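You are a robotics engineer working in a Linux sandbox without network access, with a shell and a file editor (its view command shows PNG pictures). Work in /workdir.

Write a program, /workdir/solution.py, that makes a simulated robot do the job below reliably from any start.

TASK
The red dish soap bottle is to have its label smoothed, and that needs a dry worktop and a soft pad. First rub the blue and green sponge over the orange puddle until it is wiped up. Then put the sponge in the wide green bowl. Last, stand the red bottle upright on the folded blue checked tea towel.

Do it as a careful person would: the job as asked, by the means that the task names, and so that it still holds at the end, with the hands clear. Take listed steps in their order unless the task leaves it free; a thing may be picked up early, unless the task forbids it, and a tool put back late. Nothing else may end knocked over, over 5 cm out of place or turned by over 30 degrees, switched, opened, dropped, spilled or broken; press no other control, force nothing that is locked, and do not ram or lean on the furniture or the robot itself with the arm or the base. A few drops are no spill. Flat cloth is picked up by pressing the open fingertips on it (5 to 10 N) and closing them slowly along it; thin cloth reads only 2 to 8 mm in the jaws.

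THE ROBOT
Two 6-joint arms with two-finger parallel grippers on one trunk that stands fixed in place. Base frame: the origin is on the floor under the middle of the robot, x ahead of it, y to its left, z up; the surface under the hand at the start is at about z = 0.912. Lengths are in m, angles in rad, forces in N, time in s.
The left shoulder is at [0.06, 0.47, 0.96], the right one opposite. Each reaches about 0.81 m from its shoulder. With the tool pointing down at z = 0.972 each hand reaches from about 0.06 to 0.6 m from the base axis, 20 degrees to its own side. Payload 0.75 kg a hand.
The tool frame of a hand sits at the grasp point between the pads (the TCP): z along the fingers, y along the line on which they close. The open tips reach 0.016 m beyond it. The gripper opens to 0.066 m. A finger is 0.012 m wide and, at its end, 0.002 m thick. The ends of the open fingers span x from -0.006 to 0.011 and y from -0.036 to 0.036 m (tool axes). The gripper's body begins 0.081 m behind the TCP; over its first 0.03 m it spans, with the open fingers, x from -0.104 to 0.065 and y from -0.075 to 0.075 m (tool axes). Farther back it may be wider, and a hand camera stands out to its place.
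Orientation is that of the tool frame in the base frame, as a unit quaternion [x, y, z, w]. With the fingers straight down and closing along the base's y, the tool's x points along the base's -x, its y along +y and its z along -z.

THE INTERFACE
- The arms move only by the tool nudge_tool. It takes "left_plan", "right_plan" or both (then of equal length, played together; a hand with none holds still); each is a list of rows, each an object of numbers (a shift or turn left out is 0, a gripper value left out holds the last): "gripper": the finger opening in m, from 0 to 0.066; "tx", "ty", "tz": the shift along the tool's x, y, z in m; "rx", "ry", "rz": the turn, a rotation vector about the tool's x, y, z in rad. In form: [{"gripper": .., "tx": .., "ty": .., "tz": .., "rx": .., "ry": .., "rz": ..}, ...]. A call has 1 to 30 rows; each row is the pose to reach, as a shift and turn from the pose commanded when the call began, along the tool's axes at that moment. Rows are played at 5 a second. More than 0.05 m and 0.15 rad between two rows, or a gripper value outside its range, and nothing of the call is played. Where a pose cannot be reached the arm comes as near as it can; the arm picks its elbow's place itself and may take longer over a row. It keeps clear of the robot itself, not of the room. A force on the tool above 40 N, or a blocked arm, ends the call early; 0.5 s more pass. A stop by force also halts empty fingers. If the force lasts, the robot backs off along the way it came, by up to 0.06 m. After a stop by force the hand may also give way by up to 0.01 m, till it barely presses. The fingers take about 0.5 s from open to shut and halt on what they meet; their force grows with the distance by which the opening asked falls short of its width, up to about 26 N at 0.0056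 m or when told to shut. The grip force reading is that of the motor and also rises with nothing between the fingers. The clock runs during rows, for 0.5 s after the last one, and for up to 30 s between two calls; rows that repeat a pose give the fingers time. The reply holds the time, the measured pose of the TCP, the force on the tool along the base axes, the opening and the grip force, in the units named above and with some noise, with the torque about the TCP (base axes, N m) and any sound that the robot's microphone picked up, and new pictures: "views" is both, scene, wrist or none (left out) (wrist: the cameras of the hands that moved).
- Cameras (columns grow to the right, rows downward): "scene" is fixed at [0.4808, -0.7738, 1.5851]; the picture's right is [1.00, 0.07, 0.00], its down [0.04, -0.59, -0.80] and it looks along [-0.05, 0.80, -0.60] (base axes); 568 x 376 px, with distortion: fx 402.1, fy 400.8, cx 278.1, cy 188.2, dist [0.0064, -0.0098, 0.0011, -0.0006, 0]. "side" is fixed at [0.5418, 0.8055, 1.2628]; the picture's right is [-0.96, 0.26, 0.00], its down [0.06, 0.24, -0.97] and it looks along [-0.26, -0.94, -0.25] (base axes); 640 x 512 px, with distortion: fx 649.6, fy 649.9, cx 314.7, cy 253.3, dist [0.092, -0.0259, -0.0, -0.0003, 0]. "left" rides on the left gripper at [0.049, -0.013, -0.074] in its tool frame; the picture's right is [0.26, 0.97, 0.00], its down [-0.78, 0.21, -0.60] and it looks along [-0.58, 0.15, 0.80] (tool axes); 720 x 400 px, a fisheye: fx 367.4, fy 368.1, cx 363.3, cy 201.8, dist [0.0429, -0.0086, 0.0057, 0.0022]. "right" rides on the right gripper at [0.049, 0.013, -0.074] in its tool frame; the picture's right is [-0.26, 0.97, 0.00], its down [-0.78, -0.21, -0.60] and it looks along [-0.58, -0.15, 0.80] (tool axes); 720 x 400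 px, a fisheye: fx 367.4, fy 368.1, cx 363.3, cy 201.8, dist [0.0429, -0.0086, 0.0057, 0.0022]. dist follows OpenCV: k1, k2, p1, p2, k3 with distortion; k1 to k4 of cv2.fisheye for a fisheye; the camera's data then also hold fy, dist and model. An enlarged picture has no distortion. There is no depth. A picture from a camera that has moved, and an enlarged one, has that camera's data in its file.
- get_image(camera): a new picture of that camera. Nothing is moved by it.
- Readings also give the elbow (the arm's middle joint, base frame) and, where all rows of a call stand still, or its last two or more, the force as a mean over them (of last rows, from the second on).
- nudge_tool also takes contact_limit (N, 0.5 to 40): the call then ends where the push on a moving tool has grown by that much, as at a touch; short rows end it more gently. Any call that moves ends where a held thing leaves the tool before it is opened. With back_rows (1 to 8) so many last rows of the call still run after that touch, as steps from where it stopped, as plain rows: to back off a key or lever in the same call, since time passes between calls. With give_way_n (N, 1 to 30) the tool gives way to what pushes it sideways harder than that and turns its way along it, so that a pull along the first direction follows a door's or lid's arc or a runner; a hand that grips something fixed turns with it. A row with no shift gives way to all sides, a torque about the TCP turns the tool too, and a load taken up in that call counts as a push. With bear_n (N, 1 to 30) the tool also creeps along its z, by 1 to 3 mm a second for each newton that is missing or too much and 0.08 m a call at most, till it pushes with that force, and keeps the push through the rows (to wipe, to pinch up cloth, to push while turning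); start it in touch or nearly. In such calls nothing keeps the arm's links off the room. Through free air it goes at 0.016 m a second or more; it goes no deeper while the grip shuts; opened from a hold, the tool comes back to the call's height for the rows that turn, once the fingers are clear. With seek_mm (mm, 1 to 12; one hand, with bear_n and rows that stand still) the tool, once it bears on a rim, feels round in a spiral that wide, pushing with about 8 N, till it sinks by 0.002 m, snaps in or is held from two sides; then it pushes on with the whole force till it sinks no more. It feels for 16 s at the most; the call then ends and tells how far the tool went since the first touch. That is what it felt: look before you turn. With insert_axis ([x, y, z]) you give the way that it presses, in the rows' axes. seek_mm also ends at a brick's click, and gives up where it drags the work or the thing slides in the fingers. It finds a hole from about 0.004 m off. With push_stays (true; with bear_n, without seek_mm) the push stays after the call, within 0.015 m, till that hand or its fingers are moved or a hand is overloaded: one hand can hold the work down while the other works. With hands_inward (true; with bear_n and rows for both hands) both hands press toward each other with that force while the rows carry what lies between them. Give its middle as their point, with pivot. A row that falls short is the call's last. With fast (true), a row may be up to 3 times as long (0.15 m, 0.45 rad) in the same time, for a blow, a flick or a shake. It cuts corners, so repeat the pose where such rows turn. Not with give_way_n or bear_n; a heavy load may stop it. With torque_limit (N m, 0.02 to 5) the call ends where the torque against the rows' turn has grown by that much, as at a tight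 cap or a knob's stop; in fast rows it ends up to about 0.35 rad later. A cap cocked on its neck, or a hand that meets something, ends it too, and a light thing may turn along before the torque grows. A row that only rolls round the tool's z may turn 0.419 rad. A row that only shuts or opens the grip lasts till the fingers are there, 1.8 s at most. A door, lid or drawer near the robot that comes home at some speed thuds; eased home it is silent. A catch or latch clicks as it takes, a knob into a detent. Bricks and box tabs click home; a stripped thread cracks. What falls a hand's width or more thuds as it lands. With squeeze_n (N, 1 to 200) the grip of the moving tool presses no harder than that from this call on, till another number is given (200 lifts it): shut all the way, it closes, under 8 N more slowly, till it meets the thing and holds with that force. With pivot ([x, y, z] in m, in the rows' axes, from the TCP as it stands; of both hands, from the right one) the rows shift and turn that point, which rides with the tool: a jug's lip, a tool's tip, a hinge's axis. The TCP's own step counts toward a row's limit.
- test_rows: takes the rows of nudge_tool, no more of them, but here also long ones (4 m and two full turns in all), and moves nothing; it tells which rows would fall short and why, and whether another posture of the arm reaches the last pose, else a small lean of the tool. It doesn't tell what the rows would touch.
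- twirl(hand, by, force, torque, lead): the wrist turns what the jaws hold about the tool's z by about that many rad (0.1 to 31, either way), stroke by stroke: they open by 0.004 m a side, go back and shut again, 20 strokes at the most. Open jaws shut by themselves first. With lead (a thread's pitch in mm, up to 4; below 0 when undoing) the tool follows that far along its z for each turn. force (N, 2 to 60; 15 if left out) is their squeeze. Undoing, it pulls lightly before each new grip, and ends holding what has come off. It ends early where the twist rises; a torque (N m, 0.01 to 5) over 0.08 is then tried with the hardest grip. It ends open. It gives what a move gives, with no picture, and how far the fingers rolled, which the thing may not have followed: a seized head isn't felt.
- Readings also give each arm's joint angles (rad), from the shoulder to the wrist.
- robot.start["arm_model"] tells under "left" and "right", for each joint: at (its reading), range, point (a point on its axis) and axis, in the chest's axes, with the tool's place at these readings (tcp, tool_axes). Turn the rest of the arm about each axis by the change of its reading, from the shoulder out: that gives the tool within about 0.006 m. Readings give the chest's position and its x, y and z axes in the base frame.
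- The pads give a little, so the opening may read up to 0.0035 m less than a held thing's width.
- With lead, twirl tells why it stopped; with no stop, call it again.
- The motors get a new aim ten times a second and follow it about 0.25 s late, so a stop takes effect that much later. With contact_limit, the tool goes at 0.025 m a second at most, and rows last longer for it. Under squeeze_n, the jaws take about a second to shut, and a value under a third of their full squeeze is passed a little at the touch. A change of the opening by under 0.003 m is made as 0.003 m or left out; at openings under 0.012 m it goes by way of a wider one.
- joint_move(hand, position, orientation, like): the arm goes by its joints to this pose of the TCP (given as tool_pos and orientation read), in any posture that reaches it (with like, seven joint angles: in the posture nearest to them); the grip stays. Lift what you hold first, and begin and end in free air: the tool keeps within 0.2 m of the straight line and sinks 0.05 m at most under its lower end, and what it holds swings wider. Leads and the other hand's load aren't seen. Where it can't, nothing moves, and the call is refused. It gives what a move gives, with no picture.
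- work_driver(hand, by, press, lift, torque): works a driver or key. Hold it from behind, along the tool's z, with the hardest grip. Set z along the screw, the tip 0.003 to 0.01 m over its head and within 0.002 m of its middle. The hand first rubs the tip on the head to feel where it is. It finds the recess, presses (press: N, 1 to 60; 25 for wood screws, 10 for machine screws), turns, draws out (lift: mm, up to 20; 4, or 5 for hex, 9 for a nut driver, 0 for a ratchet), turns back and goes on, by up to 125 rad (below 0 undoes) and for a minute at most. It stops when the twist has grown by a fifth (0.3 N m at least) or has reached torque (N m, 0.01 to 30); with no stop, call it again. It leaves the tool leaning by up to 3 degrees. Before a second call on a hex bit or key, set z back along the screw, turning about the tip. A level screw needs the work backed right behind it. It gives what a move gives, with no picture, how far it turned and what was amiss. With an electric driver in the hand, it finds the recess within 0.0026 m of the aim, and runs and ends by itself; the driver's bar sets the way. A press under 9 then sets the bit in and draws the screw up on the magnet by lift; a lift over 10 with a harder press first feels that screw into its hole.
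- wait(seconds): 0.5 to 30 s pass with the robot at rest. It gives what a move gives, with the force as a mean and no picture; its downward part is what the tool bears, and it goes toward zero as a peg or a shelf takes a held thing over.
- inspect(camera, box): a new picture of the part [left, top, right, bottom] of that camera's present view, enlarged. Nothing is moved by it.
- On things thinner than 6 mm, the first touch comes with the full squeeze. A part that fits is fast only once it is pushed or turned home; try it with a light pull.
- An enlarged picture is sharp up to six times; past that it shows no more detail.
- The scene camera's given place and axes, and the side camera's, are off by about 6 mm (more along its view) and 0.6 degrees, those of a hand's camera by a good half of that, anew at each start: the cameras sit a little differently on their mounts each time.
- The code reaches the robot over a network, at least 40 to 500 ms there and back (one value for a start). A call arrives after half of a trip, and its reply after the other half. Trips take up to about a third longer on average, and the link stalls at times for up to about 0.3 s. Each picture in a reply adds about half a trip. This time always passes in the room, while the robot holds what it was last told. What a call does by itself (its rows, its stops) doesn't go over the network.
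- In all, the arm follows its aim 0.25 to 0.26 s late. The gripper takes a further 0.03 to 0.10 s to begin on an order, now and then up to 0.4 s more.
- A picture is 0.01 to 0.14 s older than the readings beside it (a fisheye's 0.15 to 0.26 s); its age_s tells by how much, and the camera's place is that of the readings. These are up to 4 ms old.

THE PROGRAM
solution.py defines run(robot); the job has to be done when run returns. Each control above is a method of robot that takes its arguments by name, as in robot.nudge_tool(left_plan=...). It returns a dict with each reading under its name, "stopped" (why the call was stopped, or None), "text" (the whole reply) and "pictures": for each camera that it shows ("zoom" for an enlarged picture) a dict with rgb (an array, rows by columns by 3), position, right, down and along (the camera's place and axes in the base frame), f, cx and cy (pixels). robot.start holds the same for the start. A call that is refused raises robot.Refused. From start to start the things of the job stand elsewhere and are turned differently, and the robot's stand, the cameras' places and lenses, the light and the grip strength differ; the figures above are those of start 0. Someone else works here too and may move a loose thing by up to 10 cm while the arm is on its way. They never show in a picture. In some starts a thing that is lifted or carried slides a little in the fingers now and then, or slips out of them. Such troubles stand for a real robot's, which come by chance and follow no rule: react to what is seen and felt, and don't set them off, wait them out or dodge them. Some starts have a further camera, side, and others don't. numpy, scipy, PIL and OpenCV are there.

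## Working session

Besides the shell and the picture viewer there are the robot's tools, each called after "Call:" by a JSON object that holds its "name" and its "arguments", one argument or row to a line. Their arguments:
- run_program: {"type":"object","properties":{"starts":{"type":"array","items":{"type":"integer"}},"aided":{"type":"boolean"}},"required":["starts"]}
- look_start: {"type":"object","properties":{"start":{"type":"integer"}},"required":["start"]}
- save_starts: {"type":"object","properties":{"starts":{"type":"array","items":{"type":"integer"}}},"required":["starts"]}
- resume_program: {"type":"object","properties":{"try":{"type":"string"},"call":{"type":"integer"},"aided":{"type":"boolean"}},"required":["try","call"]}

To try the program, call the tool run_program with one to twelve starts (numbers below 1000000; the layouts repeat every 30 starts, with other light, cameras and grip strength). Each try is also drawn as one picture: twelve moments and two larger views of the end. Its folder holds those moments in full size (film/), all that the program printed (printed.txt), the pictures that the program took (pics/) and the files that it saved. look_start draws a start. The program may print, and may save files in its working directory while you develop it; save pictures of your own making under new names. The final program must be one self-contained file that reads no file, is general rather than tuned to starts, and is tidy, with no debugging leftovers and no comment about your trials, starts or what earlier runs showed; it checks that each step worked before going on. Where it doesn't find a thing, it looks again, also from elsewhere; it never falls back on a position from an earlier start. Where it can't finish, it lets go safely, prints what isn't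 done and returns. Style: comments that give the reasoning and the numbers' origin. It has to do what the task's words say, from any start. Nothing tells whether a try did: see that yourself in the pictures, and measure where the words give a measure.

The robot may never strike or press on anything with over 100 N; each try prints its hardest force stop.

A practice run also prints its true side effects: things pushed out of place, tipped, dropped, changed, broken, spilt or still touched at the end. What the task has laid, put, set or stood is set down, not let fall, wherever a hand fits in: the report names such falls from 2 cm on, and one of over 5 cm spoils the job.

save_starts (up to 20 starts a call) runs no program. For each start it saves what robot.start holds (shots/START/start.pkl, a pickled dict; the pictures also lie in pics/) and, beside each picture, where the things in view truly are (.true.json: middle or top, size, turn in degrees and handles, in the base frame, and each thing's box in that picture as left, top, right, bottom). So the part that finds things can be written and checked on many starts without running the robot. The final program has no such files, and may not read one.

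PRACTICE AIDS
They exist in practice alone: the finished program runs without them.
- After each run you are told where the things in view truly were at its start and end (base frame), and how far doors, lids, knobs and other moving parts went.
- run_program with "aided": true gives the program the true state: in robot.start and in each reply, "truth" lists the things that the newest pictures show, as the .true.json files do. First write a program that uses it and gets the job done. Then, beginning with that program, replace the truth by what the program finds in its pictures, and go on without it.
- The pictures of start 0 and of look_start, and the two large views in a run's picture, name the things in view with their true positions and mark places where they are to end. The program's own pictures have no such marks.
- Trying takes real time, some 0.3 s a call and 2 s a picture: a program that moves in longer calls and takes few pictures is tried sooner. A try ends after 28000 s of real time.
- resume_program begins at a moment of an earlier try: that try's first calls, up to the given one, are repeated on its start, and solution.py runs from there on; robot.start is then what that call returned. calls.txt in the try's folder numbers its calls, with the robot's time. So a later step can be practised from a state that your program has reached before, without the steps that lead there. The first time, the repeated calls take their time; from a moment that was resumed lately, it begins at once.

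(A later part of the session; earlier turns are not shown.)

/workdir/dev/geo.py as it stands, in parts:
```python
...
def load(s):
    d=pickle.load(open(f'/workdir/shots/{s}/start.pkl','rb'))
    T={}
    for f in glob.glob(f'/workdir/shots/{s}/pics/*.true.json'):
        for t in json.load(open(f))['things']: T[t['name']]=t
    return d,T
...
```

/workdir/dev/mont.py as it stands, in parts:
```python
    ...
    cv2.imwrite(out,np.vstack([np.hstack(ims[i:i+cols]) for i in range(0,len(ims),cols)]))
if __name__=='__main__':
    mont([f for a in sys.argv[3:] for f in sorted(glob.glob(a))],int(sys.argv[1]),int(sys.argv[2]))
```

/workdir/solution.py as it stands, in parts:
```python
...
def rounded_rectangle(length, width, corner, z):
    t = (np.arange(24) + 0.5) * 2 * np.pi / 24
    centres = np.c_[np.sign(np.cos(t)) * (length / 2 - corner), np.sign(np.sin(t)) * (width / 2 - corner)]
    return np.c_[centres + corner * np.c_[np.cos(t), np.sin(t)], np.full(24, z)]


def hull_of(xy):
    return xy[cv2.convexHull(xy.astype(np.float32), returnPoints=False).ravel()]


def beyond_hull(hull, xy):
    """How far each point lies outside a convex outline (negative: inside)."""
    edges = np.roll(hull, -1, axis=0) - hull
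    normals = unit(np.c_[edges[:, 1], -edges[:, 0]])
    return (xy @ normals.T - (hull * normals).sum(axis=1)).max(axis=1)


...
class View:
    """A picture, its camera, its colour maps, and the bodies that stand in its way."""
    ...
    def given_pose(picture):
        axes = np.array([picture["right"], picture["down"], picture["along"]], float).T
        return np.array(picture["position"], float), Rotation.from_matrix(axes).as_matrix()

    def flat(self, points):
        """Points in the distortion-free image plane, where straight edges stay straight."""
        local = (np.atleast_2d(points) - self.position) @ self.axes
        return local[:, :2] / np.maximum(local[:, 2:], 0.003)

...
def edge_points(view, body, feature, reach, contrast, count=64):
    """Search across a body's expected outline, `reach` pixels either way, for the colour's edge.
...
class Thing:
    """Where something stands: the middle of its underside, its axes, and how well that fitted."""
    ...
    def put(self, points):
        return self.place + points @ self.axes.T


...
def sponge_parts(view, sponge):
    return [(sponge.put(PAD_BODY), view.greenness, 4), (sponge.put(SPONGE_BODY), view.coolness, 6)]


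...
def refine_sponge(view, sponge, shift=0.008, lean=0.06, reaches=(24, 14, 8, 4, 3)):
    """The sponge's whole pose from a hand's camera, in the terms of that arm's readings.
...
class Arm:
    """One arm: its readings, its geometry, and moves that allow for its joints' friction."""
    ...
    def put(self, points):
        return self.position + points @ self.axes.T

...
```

View /workdir/dev/b.png

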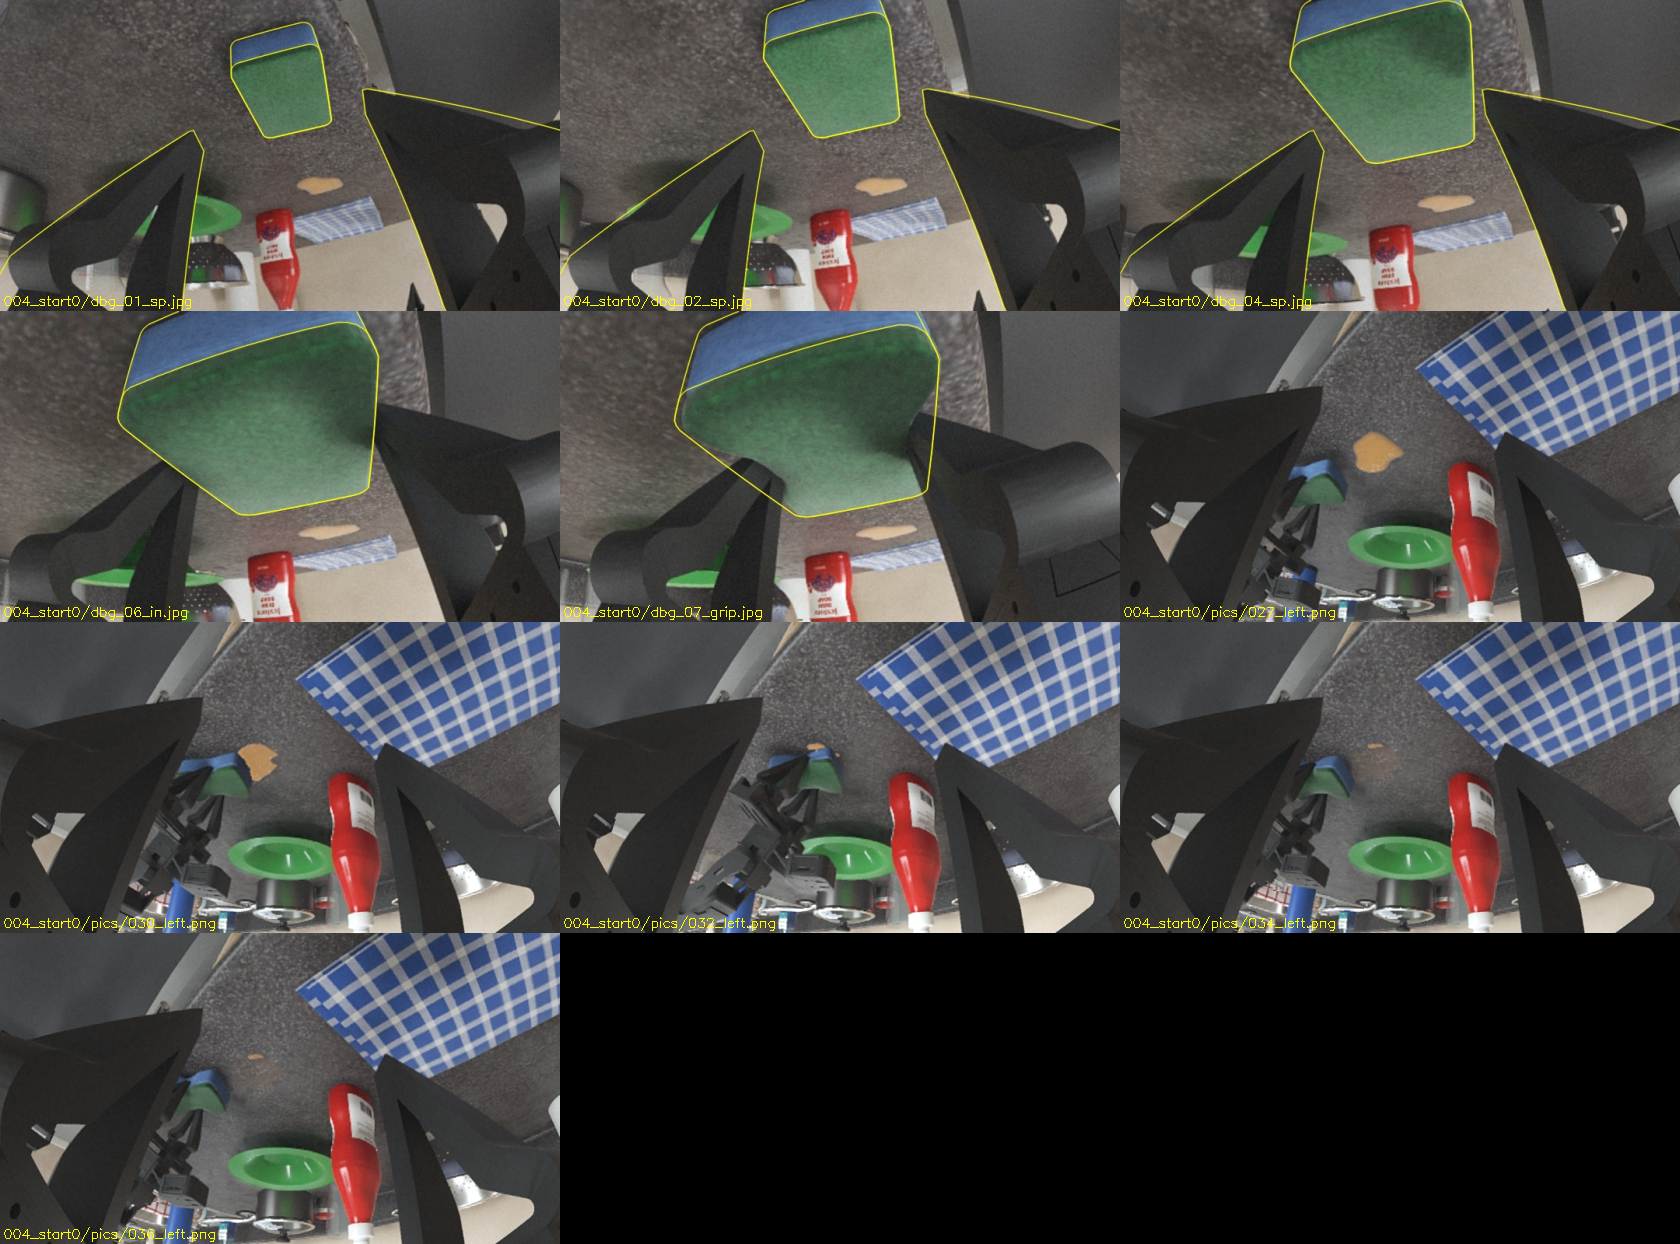

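```bash
cd /workdir; cat > dev/t8.py <<'E'
import sys,json; sys.path.insert(0,'/workdir')
import solution as S
from solution import *
def pic(f):
    p=json.load(open(f+'.json')); p['rgb']=cv2.imread(f+'.png')[:,:,::-1].copy(); return p
if __name__=='__main__':
    V=[]; base=pic('runs/004_start0/pics/000_right')
    class R0: start=__import__('pickle').load(open('shots/0/start.pkl','rb'))
    arm=Arm(R0,'right'); p,A=View.given_pose(base); given=(p-arm.position)@arm.axes
    for n,g in zip(('004','006','008','011','013','016'),[(.2835,-.3141,.926),(.2819,-.3147,.9241),(.2811,-.315,.9222),(.2809,-.3151,.9214),(.2808,-.3153,.9213),(.2805,-.316,.9194)]):
        P=pic(f'runs/004_start0/pics/{n}_right'); p,A=View.given_pose(P); T=A@arm.camera_axes.T
        v=View(P,(p+T@(arm.camera_position-given),A)); s=refine_sponge(v,Thing(g,np.radians(73.4),lean=np.radians([2.2,-.6])))
        V.append((v,[edge_points(v,b,f,5,c,150)[0] for b,f,c in sponge_parts(v,s)]))
    def res(x):
        L,W,r,t,H=x[:5]; out=[]
        for i,(v,E) in enumerate(V):
            s=Thing(x[5:8]+x[11+3*i:14+3*i],x[8],lean=x[9:11])
            for z,e in zip((t,H),E):
                out+=list(367*beyond_hull(hull_of(v.flat(s.put(np.vstack([rounded_rectangle(L,W,r,0),rounded_rectangle(L,W,r,-z)])))),e))
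        return np.r_[out,x[11:]/.0003]
    r=least_squares(res,[.092,.062,.008,.005,.03,.281,-.315,.95,1.28,.03,0]+[0]*18,loss='soft_l1',x_scale=[.001]*8+[.01]*3+[.001]*18)
    print(r.x[:8],np.degrees(r.x[8:11]),(r.x[11:]*1000).round(1),abs(res(r.x)).mean())
E
python3 dev/t8.py
```

```text
[ 0.0935  0.0626  0.0085  0.0045  0.0272  0.2808 -0.3162  0.9506] [73.4338  2.1529 -0.7035] [ 2.3  0.3  4.7  0.7  0.6  1.9 -0.   0.   0.2 -0.1  0.  -0.3 -0.4 -0.3 -0.5 -0.6 -1.1 -2.2] 0.40242998707306954
```

```bash
cd /workdir && ls -la . dev dev/src runs && cat dev/src/a_geometry.py
```

```text
.:
total 64
drwxr-xr-x  7 agent agent  4096 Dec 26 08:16 .
drwxr-xr-x 22 root  root   4096 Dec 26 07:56 ..
drwxr-xr-x  3 agent agent  4096 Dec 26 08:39 dev
drwxr-xr-x  2 agent agent  4096 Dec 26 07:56 pics
drwxr-xr-x  4 agent agent  4096 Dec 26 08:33 runs
drwxr-xr-x 42 agent agent  4096 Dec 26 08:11 shots
-rw-r--r--  1 agent agent 33646 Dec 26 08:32 solution.py
drwxr-xr-x  3 agent agent  4096 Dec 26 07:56 start0

dev:
total 14024
drwxr-xr-x 3 agent agent    4096 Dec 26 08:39 .
drwxr-xr-x 7 agent agent    4096 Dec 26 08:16 ..
-rw-r--r-- 1 agent agent 2694908 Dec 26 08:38 b.png
-rw-r--r-- 1 agent agent    2859 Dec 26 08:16 exp1.py
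-rw-r--r-- 1 agent agent    2516 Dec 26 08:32 exp2.py
-rw-r--r-- 1 agent agent    1937 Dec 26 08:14 geo.py
-rw-r--r-- 1 agent agent     661 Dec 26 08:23 kin.py
-rw-r--r-- 1 agent agent     712 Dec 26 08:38 mont.py
-rw-r--r-- 1 agent agent 3841689 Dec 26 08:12 s0.png
-rw-r--r-- 1 agent agent 3895265 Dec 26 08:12 s1.png
-rw-r--r-- 1 agent agent 3857485 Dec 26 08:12 s2.png
-rw-r--r-- 1 agent agent     715 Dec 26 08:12 sheet.py
drwxr-xr-x 2 agent agent    4096 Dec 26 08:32 src
-rw-r--r-- 1 agent agent     988 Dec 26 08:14 t1.py
-rw-r--r-- 1 agent agent    2292 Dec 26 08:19 t2.py
-rw-r--r-- 1 agent agent    2998 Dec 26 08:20 t3.py
-rw-r--r-- 1 agent agent    2170 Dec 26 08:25 t4.py
-rw-r--r-- 1 agent agent    1387 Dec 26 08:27 t5.py
-rw-r--r-- 1 agent agent    1110 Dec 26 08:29 t6.py
-rw-r--r-- 1 agent agent     808 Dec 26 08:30 t7.py
-rw-r--r-- 1 agent agent    1509 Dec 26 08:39 t8.py

dev/src:
total 48
drwxr-xr-x 2 agent agent  4096 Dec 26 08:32 .
drwxr-xr-x 3 agent agent  4096 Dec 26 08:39 ..
-rw-r--r-- 1 agent agent  2697 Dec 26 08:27 a_geometry.py
-rw-r--r-- 1 agent agent 17081 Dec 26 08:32 b_vision.py
-rw-r--r-- 1 agent agent 10103 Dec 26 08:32 c_arm.py
-rw-r--r-- 1 agent agent  1249 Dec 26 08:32 z_debug.py

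runs:
total 16
drwxr-xr-x 4 agent agent 4096 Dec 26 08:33 .
drwxr-xr-x 7 agent agent 4096 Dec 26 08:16 ..
drwxr-xr-x 4 agent agent 4096 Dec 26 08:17 003_start0
drwxr-xr-x 4 agent agent 4096 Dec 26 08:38 004_start0
import cv2
import numpy as np
from scipy.optimize import least_squares
from scipy.spatial.transform import Rotation

# ---------------------------------------------------------------------------------------------
# Dimensions (m). The robot's come from its data sheet and arm model, the things' were measured
# in pictures. Where a thing stands is always found anew.
# ---------------------------------------------------------------------------------------------
TABLE = 0.912
UP = np.array([0.0, 0.0, 1.0])
SHOULDER = {"left": np.array([0.06, 0.47, 0.96]), "right": np.array([0.06, -0.47, 0.96])}
UPPER_ARM, FOREARM, HAND = 0.3058, 0.300, 0.1997
OPEN = 0.066

SPONGE_L, SPONGE_W, SPONGE_H, SPONGE_PAD, SPONGE_CORNER = 0.092, 0.062, 0.030, 0.005, 0.008
BOWL_R, BOWL_H, BOWL_FOOT_R = 0.114, 0.045, 0.05
TOWEL_L, TOWEL_W, TOWEL_H = 0.325, 0.23, 0.005
# The red part of the bottle as ovals: height, half width, half thickness.
BOTTLE = np.array([[0.004, 0.038, 0.024], [0.120, 0.039, 0.025], [0.140, 0.0365, 0.0235],
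                   [0.165, 0.026, 0.0185], [0.193, 0.012, 0.012]])
CAP_R, CAP_LOW, CAP_HIGH, BOTTLE_H = 0.015, 0.193, 0.211, 0.225


def turn(axis, angle):
    return Rotation.from_euler(axis, angle).as_matrix()


def from_vector(rotation_vector):
    return Rotation.from_rotvec(rotation_vector).as_matrix()


def to_vector(rotation):
    return Rotation.from_matrix(rotation).as_rotvec()


def unit(v):
    return v / np.maximum(np.linalg.norm(v, axis=-1, keepdims=True), 1e-12)


def level(angle):
    return np.array([np.cos(angle), np.sin(angle), 0.0])


def bearing(v):
    return float(np.arctan2(v[1], v[0]))


def at_height(point, height):
    """The point of the same x and y that lies `height` over the worktop."""
    return np.array([point[0], point[1], TABLE + height])


def apart(a, b):
    """Distance along the worktop."""
    return float(np.hypot(a[0] - b[0], a[1] - b[1]))


def oval(a, b, z, n=24):
    t = np.arange(n) * 2 * np.pi / n
    return np.c_[a * np.cos(t), b * np.sin(t), np.full(n, z)]


def rounded_rectangle(length, width, corner, z):
    t = (np.arange(24) + 0.5) * 2 * np.pi / 24
    centres = np.c_[np.sign(np.cos(t)) * (length / 2 - corner), np.sign(np.sin(t)) * (width / 2 - corner)]
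    return np.c_[centres + corner * np.c_[np.cos(t), np.sin(t)], np.full(24, z)]


def hull_of(xy):
    return xy[cv2.convexHull(xy.astype(np.float32), returnPoints=False).ravel()]


def beyond_hull(hull, xy):
    """How far each point lies outside a convex outline (negative: inside)."""
    edges = np.roll(hull, -1, axis=0) - hull
    normals = unit(np.c_[edges[:, 1], -edges[:, 0]])
    return (xy @ normals.T - (hull * normals).sum(axis=1)).max(axis=1)
```

```bash
cd /workdir && cat dev/src/b_vision.py
```

```text
# ---------------------------------------------------------------------------------------------
# Pictures
# ---------------------------------------------------------------------------------------------
class View:
    """A picture, its camera, its colour maps, and the bodies that stand in its way."""

    def __init__(self, picture, pose=None):
        self.rgb = picture["rgb"]
        self.height, self.width = self.rgb.shape[:2]
        self.focal = np.array([picture["f"], picture.get("fy", picture["f"])], float)
        self.middle = np.array([picture["cx"], picture["cy"]], float)
        self.fisheye = picture.get("model") == "fisheye"
        self.dist = np.array(picture.get("dist", np.zeros(5)), float)
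        self.position, self.axes = pose or self.given_pose(picture)
        self.screens = []
        smooth = cv2.GaussianBlur(self.rgb.astype(np.float32), (0, 0), 0.8)
        # Worktop and robot are grey and fill most of the darker half: they give the colour cast.
        sample = smooth[::6, ::6].reshape(-1, 3) + 1
        grey = sample.mean(axis=1)
        dull = (np.ptp(sample, axis=1) < 0.35 * grey) & (grey < np.percentile(grey, 70))
        cast = np.median(sample[dull] / grey[dull, None], axis=0) if dull.sum() > 100 else np.ones(3)
        red, green, blue = np.moveaxis(smooth / cast.astype(np.float32), 2, 0)
        self.light = (red + green + blue) / 3
        # Signed maps for finding edges, in grey levels.
        self.greenness = green - np.maximum(red, blue)
        self.coolness = np.maximum(green, blue) - red
        self.redness = red - np.maximum(green, blue)
        # Masks by ratios, which don't depend on the light's strength. Typical ratios: pad 0.18
        # and bowl 0.4 green, bottle 0.6 red, puddle 0.24 red and 0.5 against blue, worktop 0.
        red_ratio = self.redness / (red + 10)
        self.green = self.greenness > 0.075 * (green + 10)
        self.blue = (blue - red > 0.17 * (blue + 10)) & (blue > green)
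        self.red = (red_ratio > 0.4) & (green - blue < 0.15 * red)
        self.orange = (red_ratio > 0.07) & (green - blue > 0.09 * (red + 10)) & (red - blue > 0.22 * (red + 10))

    @staticmethod
    def given_pose(picture):
        axes = np.array([picture["right"], picture["down"], picture["along"]], float).T
        return np.array(picture["position"], float), Rotation.from_matrix(axes).as_matrix()

    def flat(self, points):
        """Points in the distortion-free image plane, where straight edges stay straight."""
        local = (np.atleast_2d(points) - self.position) @ self.axes
        return local[:, :2] / np.maximum(local[:, 2:], 0.003)

    def pixels(self, xy):
        k = self.dist
        r2 = (xy ** 2).sum(axis=-1, keepdims=True)
        if self.fisheye:
            r = np.sqrt(r2) + 1e-9
            t = np.arctan(r)
            xy = xy / r * t * (1 + k[0] * t ** 2 + k[1] * t ** 4 + k[2] * t ** 6 + k[3] * t ** 8)
        else:
            # The polynomial folds back far outside the picture, so it is held at its rim's value.
            r2 = np.minimum(r2, 1.5)
            x, y = xy[..., :1], xy[..., 1:]
            skew = np.concatenate([2 * k[2] * x * y + k[3] * (r2 + 2 * x * x),
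                                   2 * k[3] * x * y + k[2] * (r2 + 2 * y * y)], axis=-1)
            xy = xy * (1 + k[0] * r2 + k[1] * r2 ** 2 + k[4] * r2 ** 3) + skew * (r2 < 1.5)
        return xy * self.focal + self.middle

    def project(self, points):
        return self.pixels(self.flat(points))

    def read(self, image, uv):
        """The image's values at pixels of any array shape; zero outside the picture."""
        maps = np.clip(uv, -9, 9999).astype(np.float32).reshape(-1, uv.shape[-2], 2)
        values = cv2.remap(image.astype(np.float32, copy=False), maps, None, cv2.INTER_LINEAR)
        return values.reshape(uv.shape[:-1] + image.shape[2:])

    def open_at(self, xy, distance, margin=0.0):
        """Which image-plane points, at that distance, lie in the picture and behind no screen."""
        uv = self.pixels(xy)
        free = (uv > 2).all(axis=1) & (uv < [self.width - 3, self.height - 3]).all(axis=1)
        for body in self.screens:
            if ((body - self.position) @ self.axes[:, 2]).max() < 0.01:
                continue
            nearest = np.linalg.norm(body - self.position, axis=1).min()
            outline = hull_of(self.flat(body))
            near = free & (distance > nearest)
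            near &= (xy > outline.min(axis=0) - margin).all(axis=1) & (xy < outline.max(axis=0) + margin).all(axis=1)
            if len(outline) > 2 and near.any():
                free[near] = beyond_hull(outline, xy[near]) > margin
        return free

    def sees(self, points):
        points = np.atleast_2d(points)
        return self.open_at(self.flat(points), np.linalg.norm(points - self.position, axis=1))

    def covers(self, body, points, margin=0.0):
        """Which points appear within the outline of a convex body, grown by `margin` m."""
        reach = np.linalg.norm(body.mean(axis=0) - self.position)
        return beyond_hull(hull_of(self.flat(body)), self.flat(points)) < margin / reach


class Plan:
    """A picture redrawn from above, for things of a known height over the worktop."""

    CELL = 0.004
    # All of the worktop that either hand can reach.
    X, Y = np.arange(0.15, 0.88, CELL), np.arange(-0.62, 0.66, CELL)

    def __init__(self, view, height):
        x, y = np.meshgrid(self.X, self.Y, indexing="ij")
        self.view, self.shape = view, x.shape
        self.points = np.c_[x.ravel(), y.ravel(), np.full(x.size, TABLE + height)]
        self.uv = view.project(self.points).reshape(self.shape + (2,))
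        self.seen = view.sees(self.points).reshape(self.shape)

    def draw(self, mask):
        return self.view.read(mask, self.uv)

    def within(self, body, margin):
        return self.view.covers(body, self.points, margin).reshape(self.shape)

    def best_match(self, inside, outside, depth_of, size, rim, yaws):
        """Slide a shape over the plan: `inside` votes within it, `outside` in a rim round it.

        Returns the score (1 at best), the place and the yaw.
        """
        n = int((size / 2 + rim) / self.CELL) + 1
        x, y = np.mgrid[-n:n + 1, -n:n + 1] * self.CELL
        inside, outside = inside.astype(np.float32), outside.astype(np.float32)
        best = (-np.inf, None, 0.0)
        for yaw in yaws:
            depth = depth_of(x * np.cos(yaw) + y * np.sin(yaw), y * np.cos(yaw) - x * np.sin(yaw))
            body, band = (depth > 0).astype(np.float32), ((depth <= 0) & (depth > -rim)).astype(np.float32)
            score = cv2.filter2D(inside, -1, body / body.sum(), borderType=cv2.BORDER_CONSTANT)
            score += cv2.filter2D(outside, -1, band / band.sum(), borderType=cv2.BORDER_CONSTANT)
            if score.max() > best[0]:
                best = (float(score.max()), self.points[score.argmax()], yaw)
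        return best


def rectangle_depth(length, width):
    return lambda x, y: np.minimum(length / 2 - abs(x), width / 2 - abs(y))


def edge_points(view, body, feature, reach, contrast, count=64):
    """Search across a body's expected outline, `reach` pixels either way, for the colour's edge.

    Returns the edge points in the image plane, and how many places were open to view.
    """
    outline = hull_of(view.flat(body))
    sides = np.roll(outline, -1, axis=0) - outline
    ends = np.cumsum(np.linalg.norm(sides, axis=1))
    along = (np.arange(count) + 0.5) * ends[-1] / count
    side = np.searchsorted(ends, along)
    tangent = unit(sides[side])
    xy = outline[side] + sides[side] - tangent * (ends[side] - along)[:, None]
    # A pixel of a fisheye covers more of the image plane the farther out it lies.
    normal = np.c_[tangent[:, 1], -tangent[:, 0]]
    pixel = 1e-4 / np.linalg.norm(view.pixels(xy + 1e-4 * normal) - view.pixels(xy), axis=1)[:, None]
    steps = np.arange(-reach - 2, reach + 2.1, 0.5)
    lines = xy[:, None] + steps[:, None] * (normal * pixel)[:, None]
    profile = sum(view.read(feature, view.pixels(lines + k * (tangent * pixel)[:, None])) for k in (-1, 0, 1)) / 3
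    drop = profile[:, :-8] + profile[:, 2:-6] - profile[:, 6:-2] - profile[:, 8:]
    at = (drop * (1 - 0.4 * (steps[4:-4] / reach) ** 2)).argmax(axis=1)
    rows = np.arange(count)
    found = lines[rows, at + 4]
    distance, margin = np.linalg.norm(body.mean(axis=0) - view.position), 4 / view.focal[0]
    is_open = view.open_at(xy, distance, margin)
    good = is_open & view.open_at(found, distance, margin) & (drop[rows, at] / 2 > contrast)
    return found[good], int(is_open.sum())


def fit_outline(view, parts, guess, spread, reaches):
    """Fit a model's outlines to the picture's edges.

    parts(x) lists (convex body, colour map, least contrast) for the parameters x, and `spread`
    is how far each parameter may be from `guess`. Returns x and the share of the open outline
    that lies on an edge.
    """
    guess, spread = np.asarray(guess, float), np.asarray(spread, float)
    x, share = guess, 0.0
    for reach in reaches:
        edges = [edge_points(view, body, feature, reach, contrast) for body, feature, contrast in parts(x)]
        if sum(len(found) for found, _ in edges) < 10:
            return x, 0.0

        def misses(scaled):
            bodies = [part[0] for part in parts(guess + scaled * spread)]
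            return view.focal[0] * np.concatenate([beyond_hull(hull_of(view.flat(body)), found)
                                                   for body, (found, _) in zip(bodies, edges)])

        def residuals(scaled):
            # A logarithmic loss, so that edges of other things hardly count.
            soft = max(1.0, reach / 5)
            miss = misses(scaled) / soft
            return np.r_[np.sign(miss) * np.sqrt(np.log1p(miss ** 2)) * 0.7, scaled]

        scaled = least_squares(residuals, (x - guess) / spread, method="lm", max_nfev=120, xtol=1e-3, ftol=1e-3).x
        x = guess + scaled * spread
        share = float((abs(misses(scaled)) < 2.5).sum() / max(20, sum(n for _, n in edges)))
    return x, share


# ---------------------------------------------------------------------------------------------
# The things
# ---------------------------------------------------------------------------------------------
class Thing:
    """Where something stands: the middle of its underside, its axes, and how well that fitted."""

    def __init__(self, place, yaw=0.0, fit=1.0, lean=(0.0, 0.0)):
        self.place, self.yaw, self.fit, self.lean = np.array(place, float), float(yaw), fit, np.array(lean)
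        self.axes = from_vector([lean[0], lean[1], 0.0]) @ turn("z", yaw)

    def put(self, points):
        return self.place + points @ self.axes.T


def slab(low, high):
    return np.vstack([rounded_rectangle(SPONGE_L, SPONGE_W, SPONGE_CORNER, z) for z in (low, high)])


def ovals(rows):
    return np.vstack([oval(a, b, z) for z, a, b in rows])


SPONGE_BODY, PAD_BODY = slab(0.0, SPONGE_H), slab(SPONGE_H - SPONGE_PAD, SPONGE_H)
BOWL_BODY = np.vstack([oval(BOWL_R, BOWL_R, BOWL_H, 48), oval(BOWL_FOOT_R, BOWL_FOOT_R, 0.0)])
BOTTLE_BODY = ovals(BOTTLE)
CAP_BODY = ovals([(CAP_LOW, CAP_R, CAP_R), (CAP_HIGH, CAP_R, CAP_R), (BOTTLE_H, 0.008, 0.008)])
WHOLE_BOTTLE = np.vstack([BOTTLE_BODY, CAP_BODY])


def find_bowl(view):
    plan = Plan(view, BOWL_H)
    green = plan.draw(view.green)
    score, place, _ = plan.best_match(green - 0.5 * (1 - green) * plan.seen, -green,
                                      lambda x, y: BOWL_R - np.hypot(x, y), 2 * BOWL_R, 0.02, [0.0])
    if score < 0.3:
        return None
    x, share = fit_outline(view, lambda x: [(Thing(at_height(x, 0)).put(BOWL_BODY), view.greenness, 12)],
                           place[:2], [0.02, 0.02], [6, 3])
    return Thing(at_height(x, 0), fit=share) if share > 0.3 else Thing(at_height(place, 0), fit=share)


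def sponge_parts(view, sponge):
    return [(sponge.put(PAD_BODY), view.greenness, 4), (sponge.put(SPONGE_BODY), view.coolness, 6)]


def find_sponge(view, bowl, height=0.0):
    """The sponge, `height` over the worktop: a pad-sized green patch that isn't part of the bowl."""
    plan = Plan(view, height + SPONGE_H - SPONGE_PAD / 2)
    counts = ~plan.within(bowl.put(BOWL_BODY), 0.004) if bowl else np.ones(plan.shape, bool)
    green = plan.draw(view.green) * counts
    score, place, yaw = plan.best_match(green - 0.5 * (1 - green) * (plan.seen & counts), -green,
                                        rectangle_depth(SPONGE_L, SPONGE_W), np.hypot(SPONGE_L, SPONGE_W),
                                        0.012, np.radians(np.arange(0, 180, 10)))
    if score < 0.35:
        return None
    x, share = fit_outline(view, lambda x: sponge_parts(view, Thing(at_height(x, height), x[2])),
                           [place[0], place[1], yaw], [0.01, 0.01, 0.3], [6, 4, 3])
    return Thing(at_height(x, height), x[2], share)


def refine_sponge(view, sponge, shift=0.008, lean=0.06, reaches=(24, 14, 8, 4, 3)):
    """The sponge's whole pose from a hand's camera, in the terms of that arm's readings.

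    The hand leans by up to 6 degrees from its reading, so the sponge seems to lean the other way.
    """
    x, share = fit_outline(view, lambda x: sponge_parts(view, Thing(x[:3], x[3], lean=x[4:])),
                           [*sponge.place, sponge.yaw, *sponge.lean], [shift] * 3 + [0.15, lean, lean], reaches)
    return Thing(x[:3], x[3], share, x[4:])


def find_towel(view):
    """The checked towel: a rectangle of its size in which blue and white alternate."""
    plan = Plan(view, TOWEL_H)
    blue = plan.draw(view.blue)
    cloth = cv2.morphologyEx((blue > 0.5).astype(np.uint8), cv2.MORPH_CLOSE, np.ones((7, 7), np.uint8)) > 0
    # Over one repeat of the check (3.6 cm) its white pales the blue; plain blue things stay deep.
    cloth &= cv2.blur(plan.draw(view.coolness), (9, 9)) < 0.65 * cv2.blur(plan.draw(view.light), (9, 9))
    score, place, yaw = plan.best_match(cloth - 1.0 * (~cloth & plan.seen), -1.0 * cloth,
                                        rectangle_depth(TOWEL_L, TOWEL_W), np.hypot(TOWEL_L, TOWEL_W),
                                        0.03, np.radians(np.arange(0, 180, 6)))
    return Thing(at_height(place, 0), yaw, score) if score > 0.2 else None


def bottle_score(view, places, yaw):
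    """For each place, how much of a standing bottle's shoulder is red, less the red beside it."""
    heights = np.array([0.015, 0.105, 0.12, 0.135, 0.15, 0.165, 0.18])
    across = unit(np.cross(places - view.position, UP))
    facing = (across @ level(yaw))[:, None]
    wide, thick = (np.interp(heights, BOTTLE[:, 0], BOTTLE[:, k]) for k in (1, 2))
    half = np.sqrt((wide * facing) ** 2 + thick ** 2 * (1 - facing ** 2))

    def red_at(points):
        return view.read(view.red, view.project(points.reshape(-1, 3)).reshape(len(places), -1, 2)).mean(axis=1)

    axis = places[:, None] + heights[:, None] * UP
    inside = np.mean([red_at(axis + (k * half)[..., None] * across[:, None]) for k in (-0.7, 0, 0.7)], axis=0)
    beside = np.mean([red_at(axis + (k * (half + 0.01))[..., None] * across[:, None]) for k in (-1, 1)], axis=0)
    return inside - beside - 0.3 * red_at(places + (BOTTLE_H - 0.005) * UP)


def find_bottle(view):
    """The bottle, if it stands upright."""
    x, y = np.meshgrid(Plan.X[::2], Plan.Y[::2])
    places = np.c_[x.ravel(), y.ravel(), np.full(x.size, TABLE)]
    places = places[view.read(view.red, view.project(places + 0.13 * UP).reshape(x.shape + (2,))).ravel() > 0.5]
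    if not len(places):
        return None
    best = None
    for yaw in np.radians([0, 45, 90, 135]):
        scores = bottle_score(view, places, yaw)
        if scores.max() < 0.45:
            continue
        x, share = fit_outline(view, lambda x: [(Thing(at_height(x, 0), x[2]).put(BOTTLE_BODY), view.redness, 15)],
                               [*places[scores.argmax(), :2], yaw], [0.02, 0.02, 0.6], [6, 4, 3])
        share *= bottle_score(view, at_height(x, 0)[None], x[2])[0]
        if best is None or share > best.fit:
            best = Thing(at_height(x, 0), x[2], share)
    return best if best and best.fit > 0.25 else None


def find_puddle(view):
    """The worktop points of the puddle: the most vividly orange patch of a puddle's size."""
    plan = Plan(view, 0.0)
    orange = plan.draw(view.orange) > 0.5
    vivid = plan.draw(view.redness / (view.light + 10))
    count, labels = cv2.connectedComponents(orange.astype(np.uint8))
    # The puddle's vividness is 0.3 and more, that of wood up to 0.2, of a dried stain 0.12.
    best, most = None, 0.22
    for label in range(1, count):
        patch = labels == label
        if 0.0008 < patch.sum() * Plan.CELL ** 2 < 0.008:
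            print('cand', plan.points[patch.ravel()].mean(0).round(2), patch.sum(), round(np.percentile(vivid[patch], 70), 2)) if VERBOSE else 0  #D
            if np.percentile(vivid[patch], 70) > most:
                best, most = plan.points[patch.ravel()], np.percentile(vivid[patch], 70)
    return best
```

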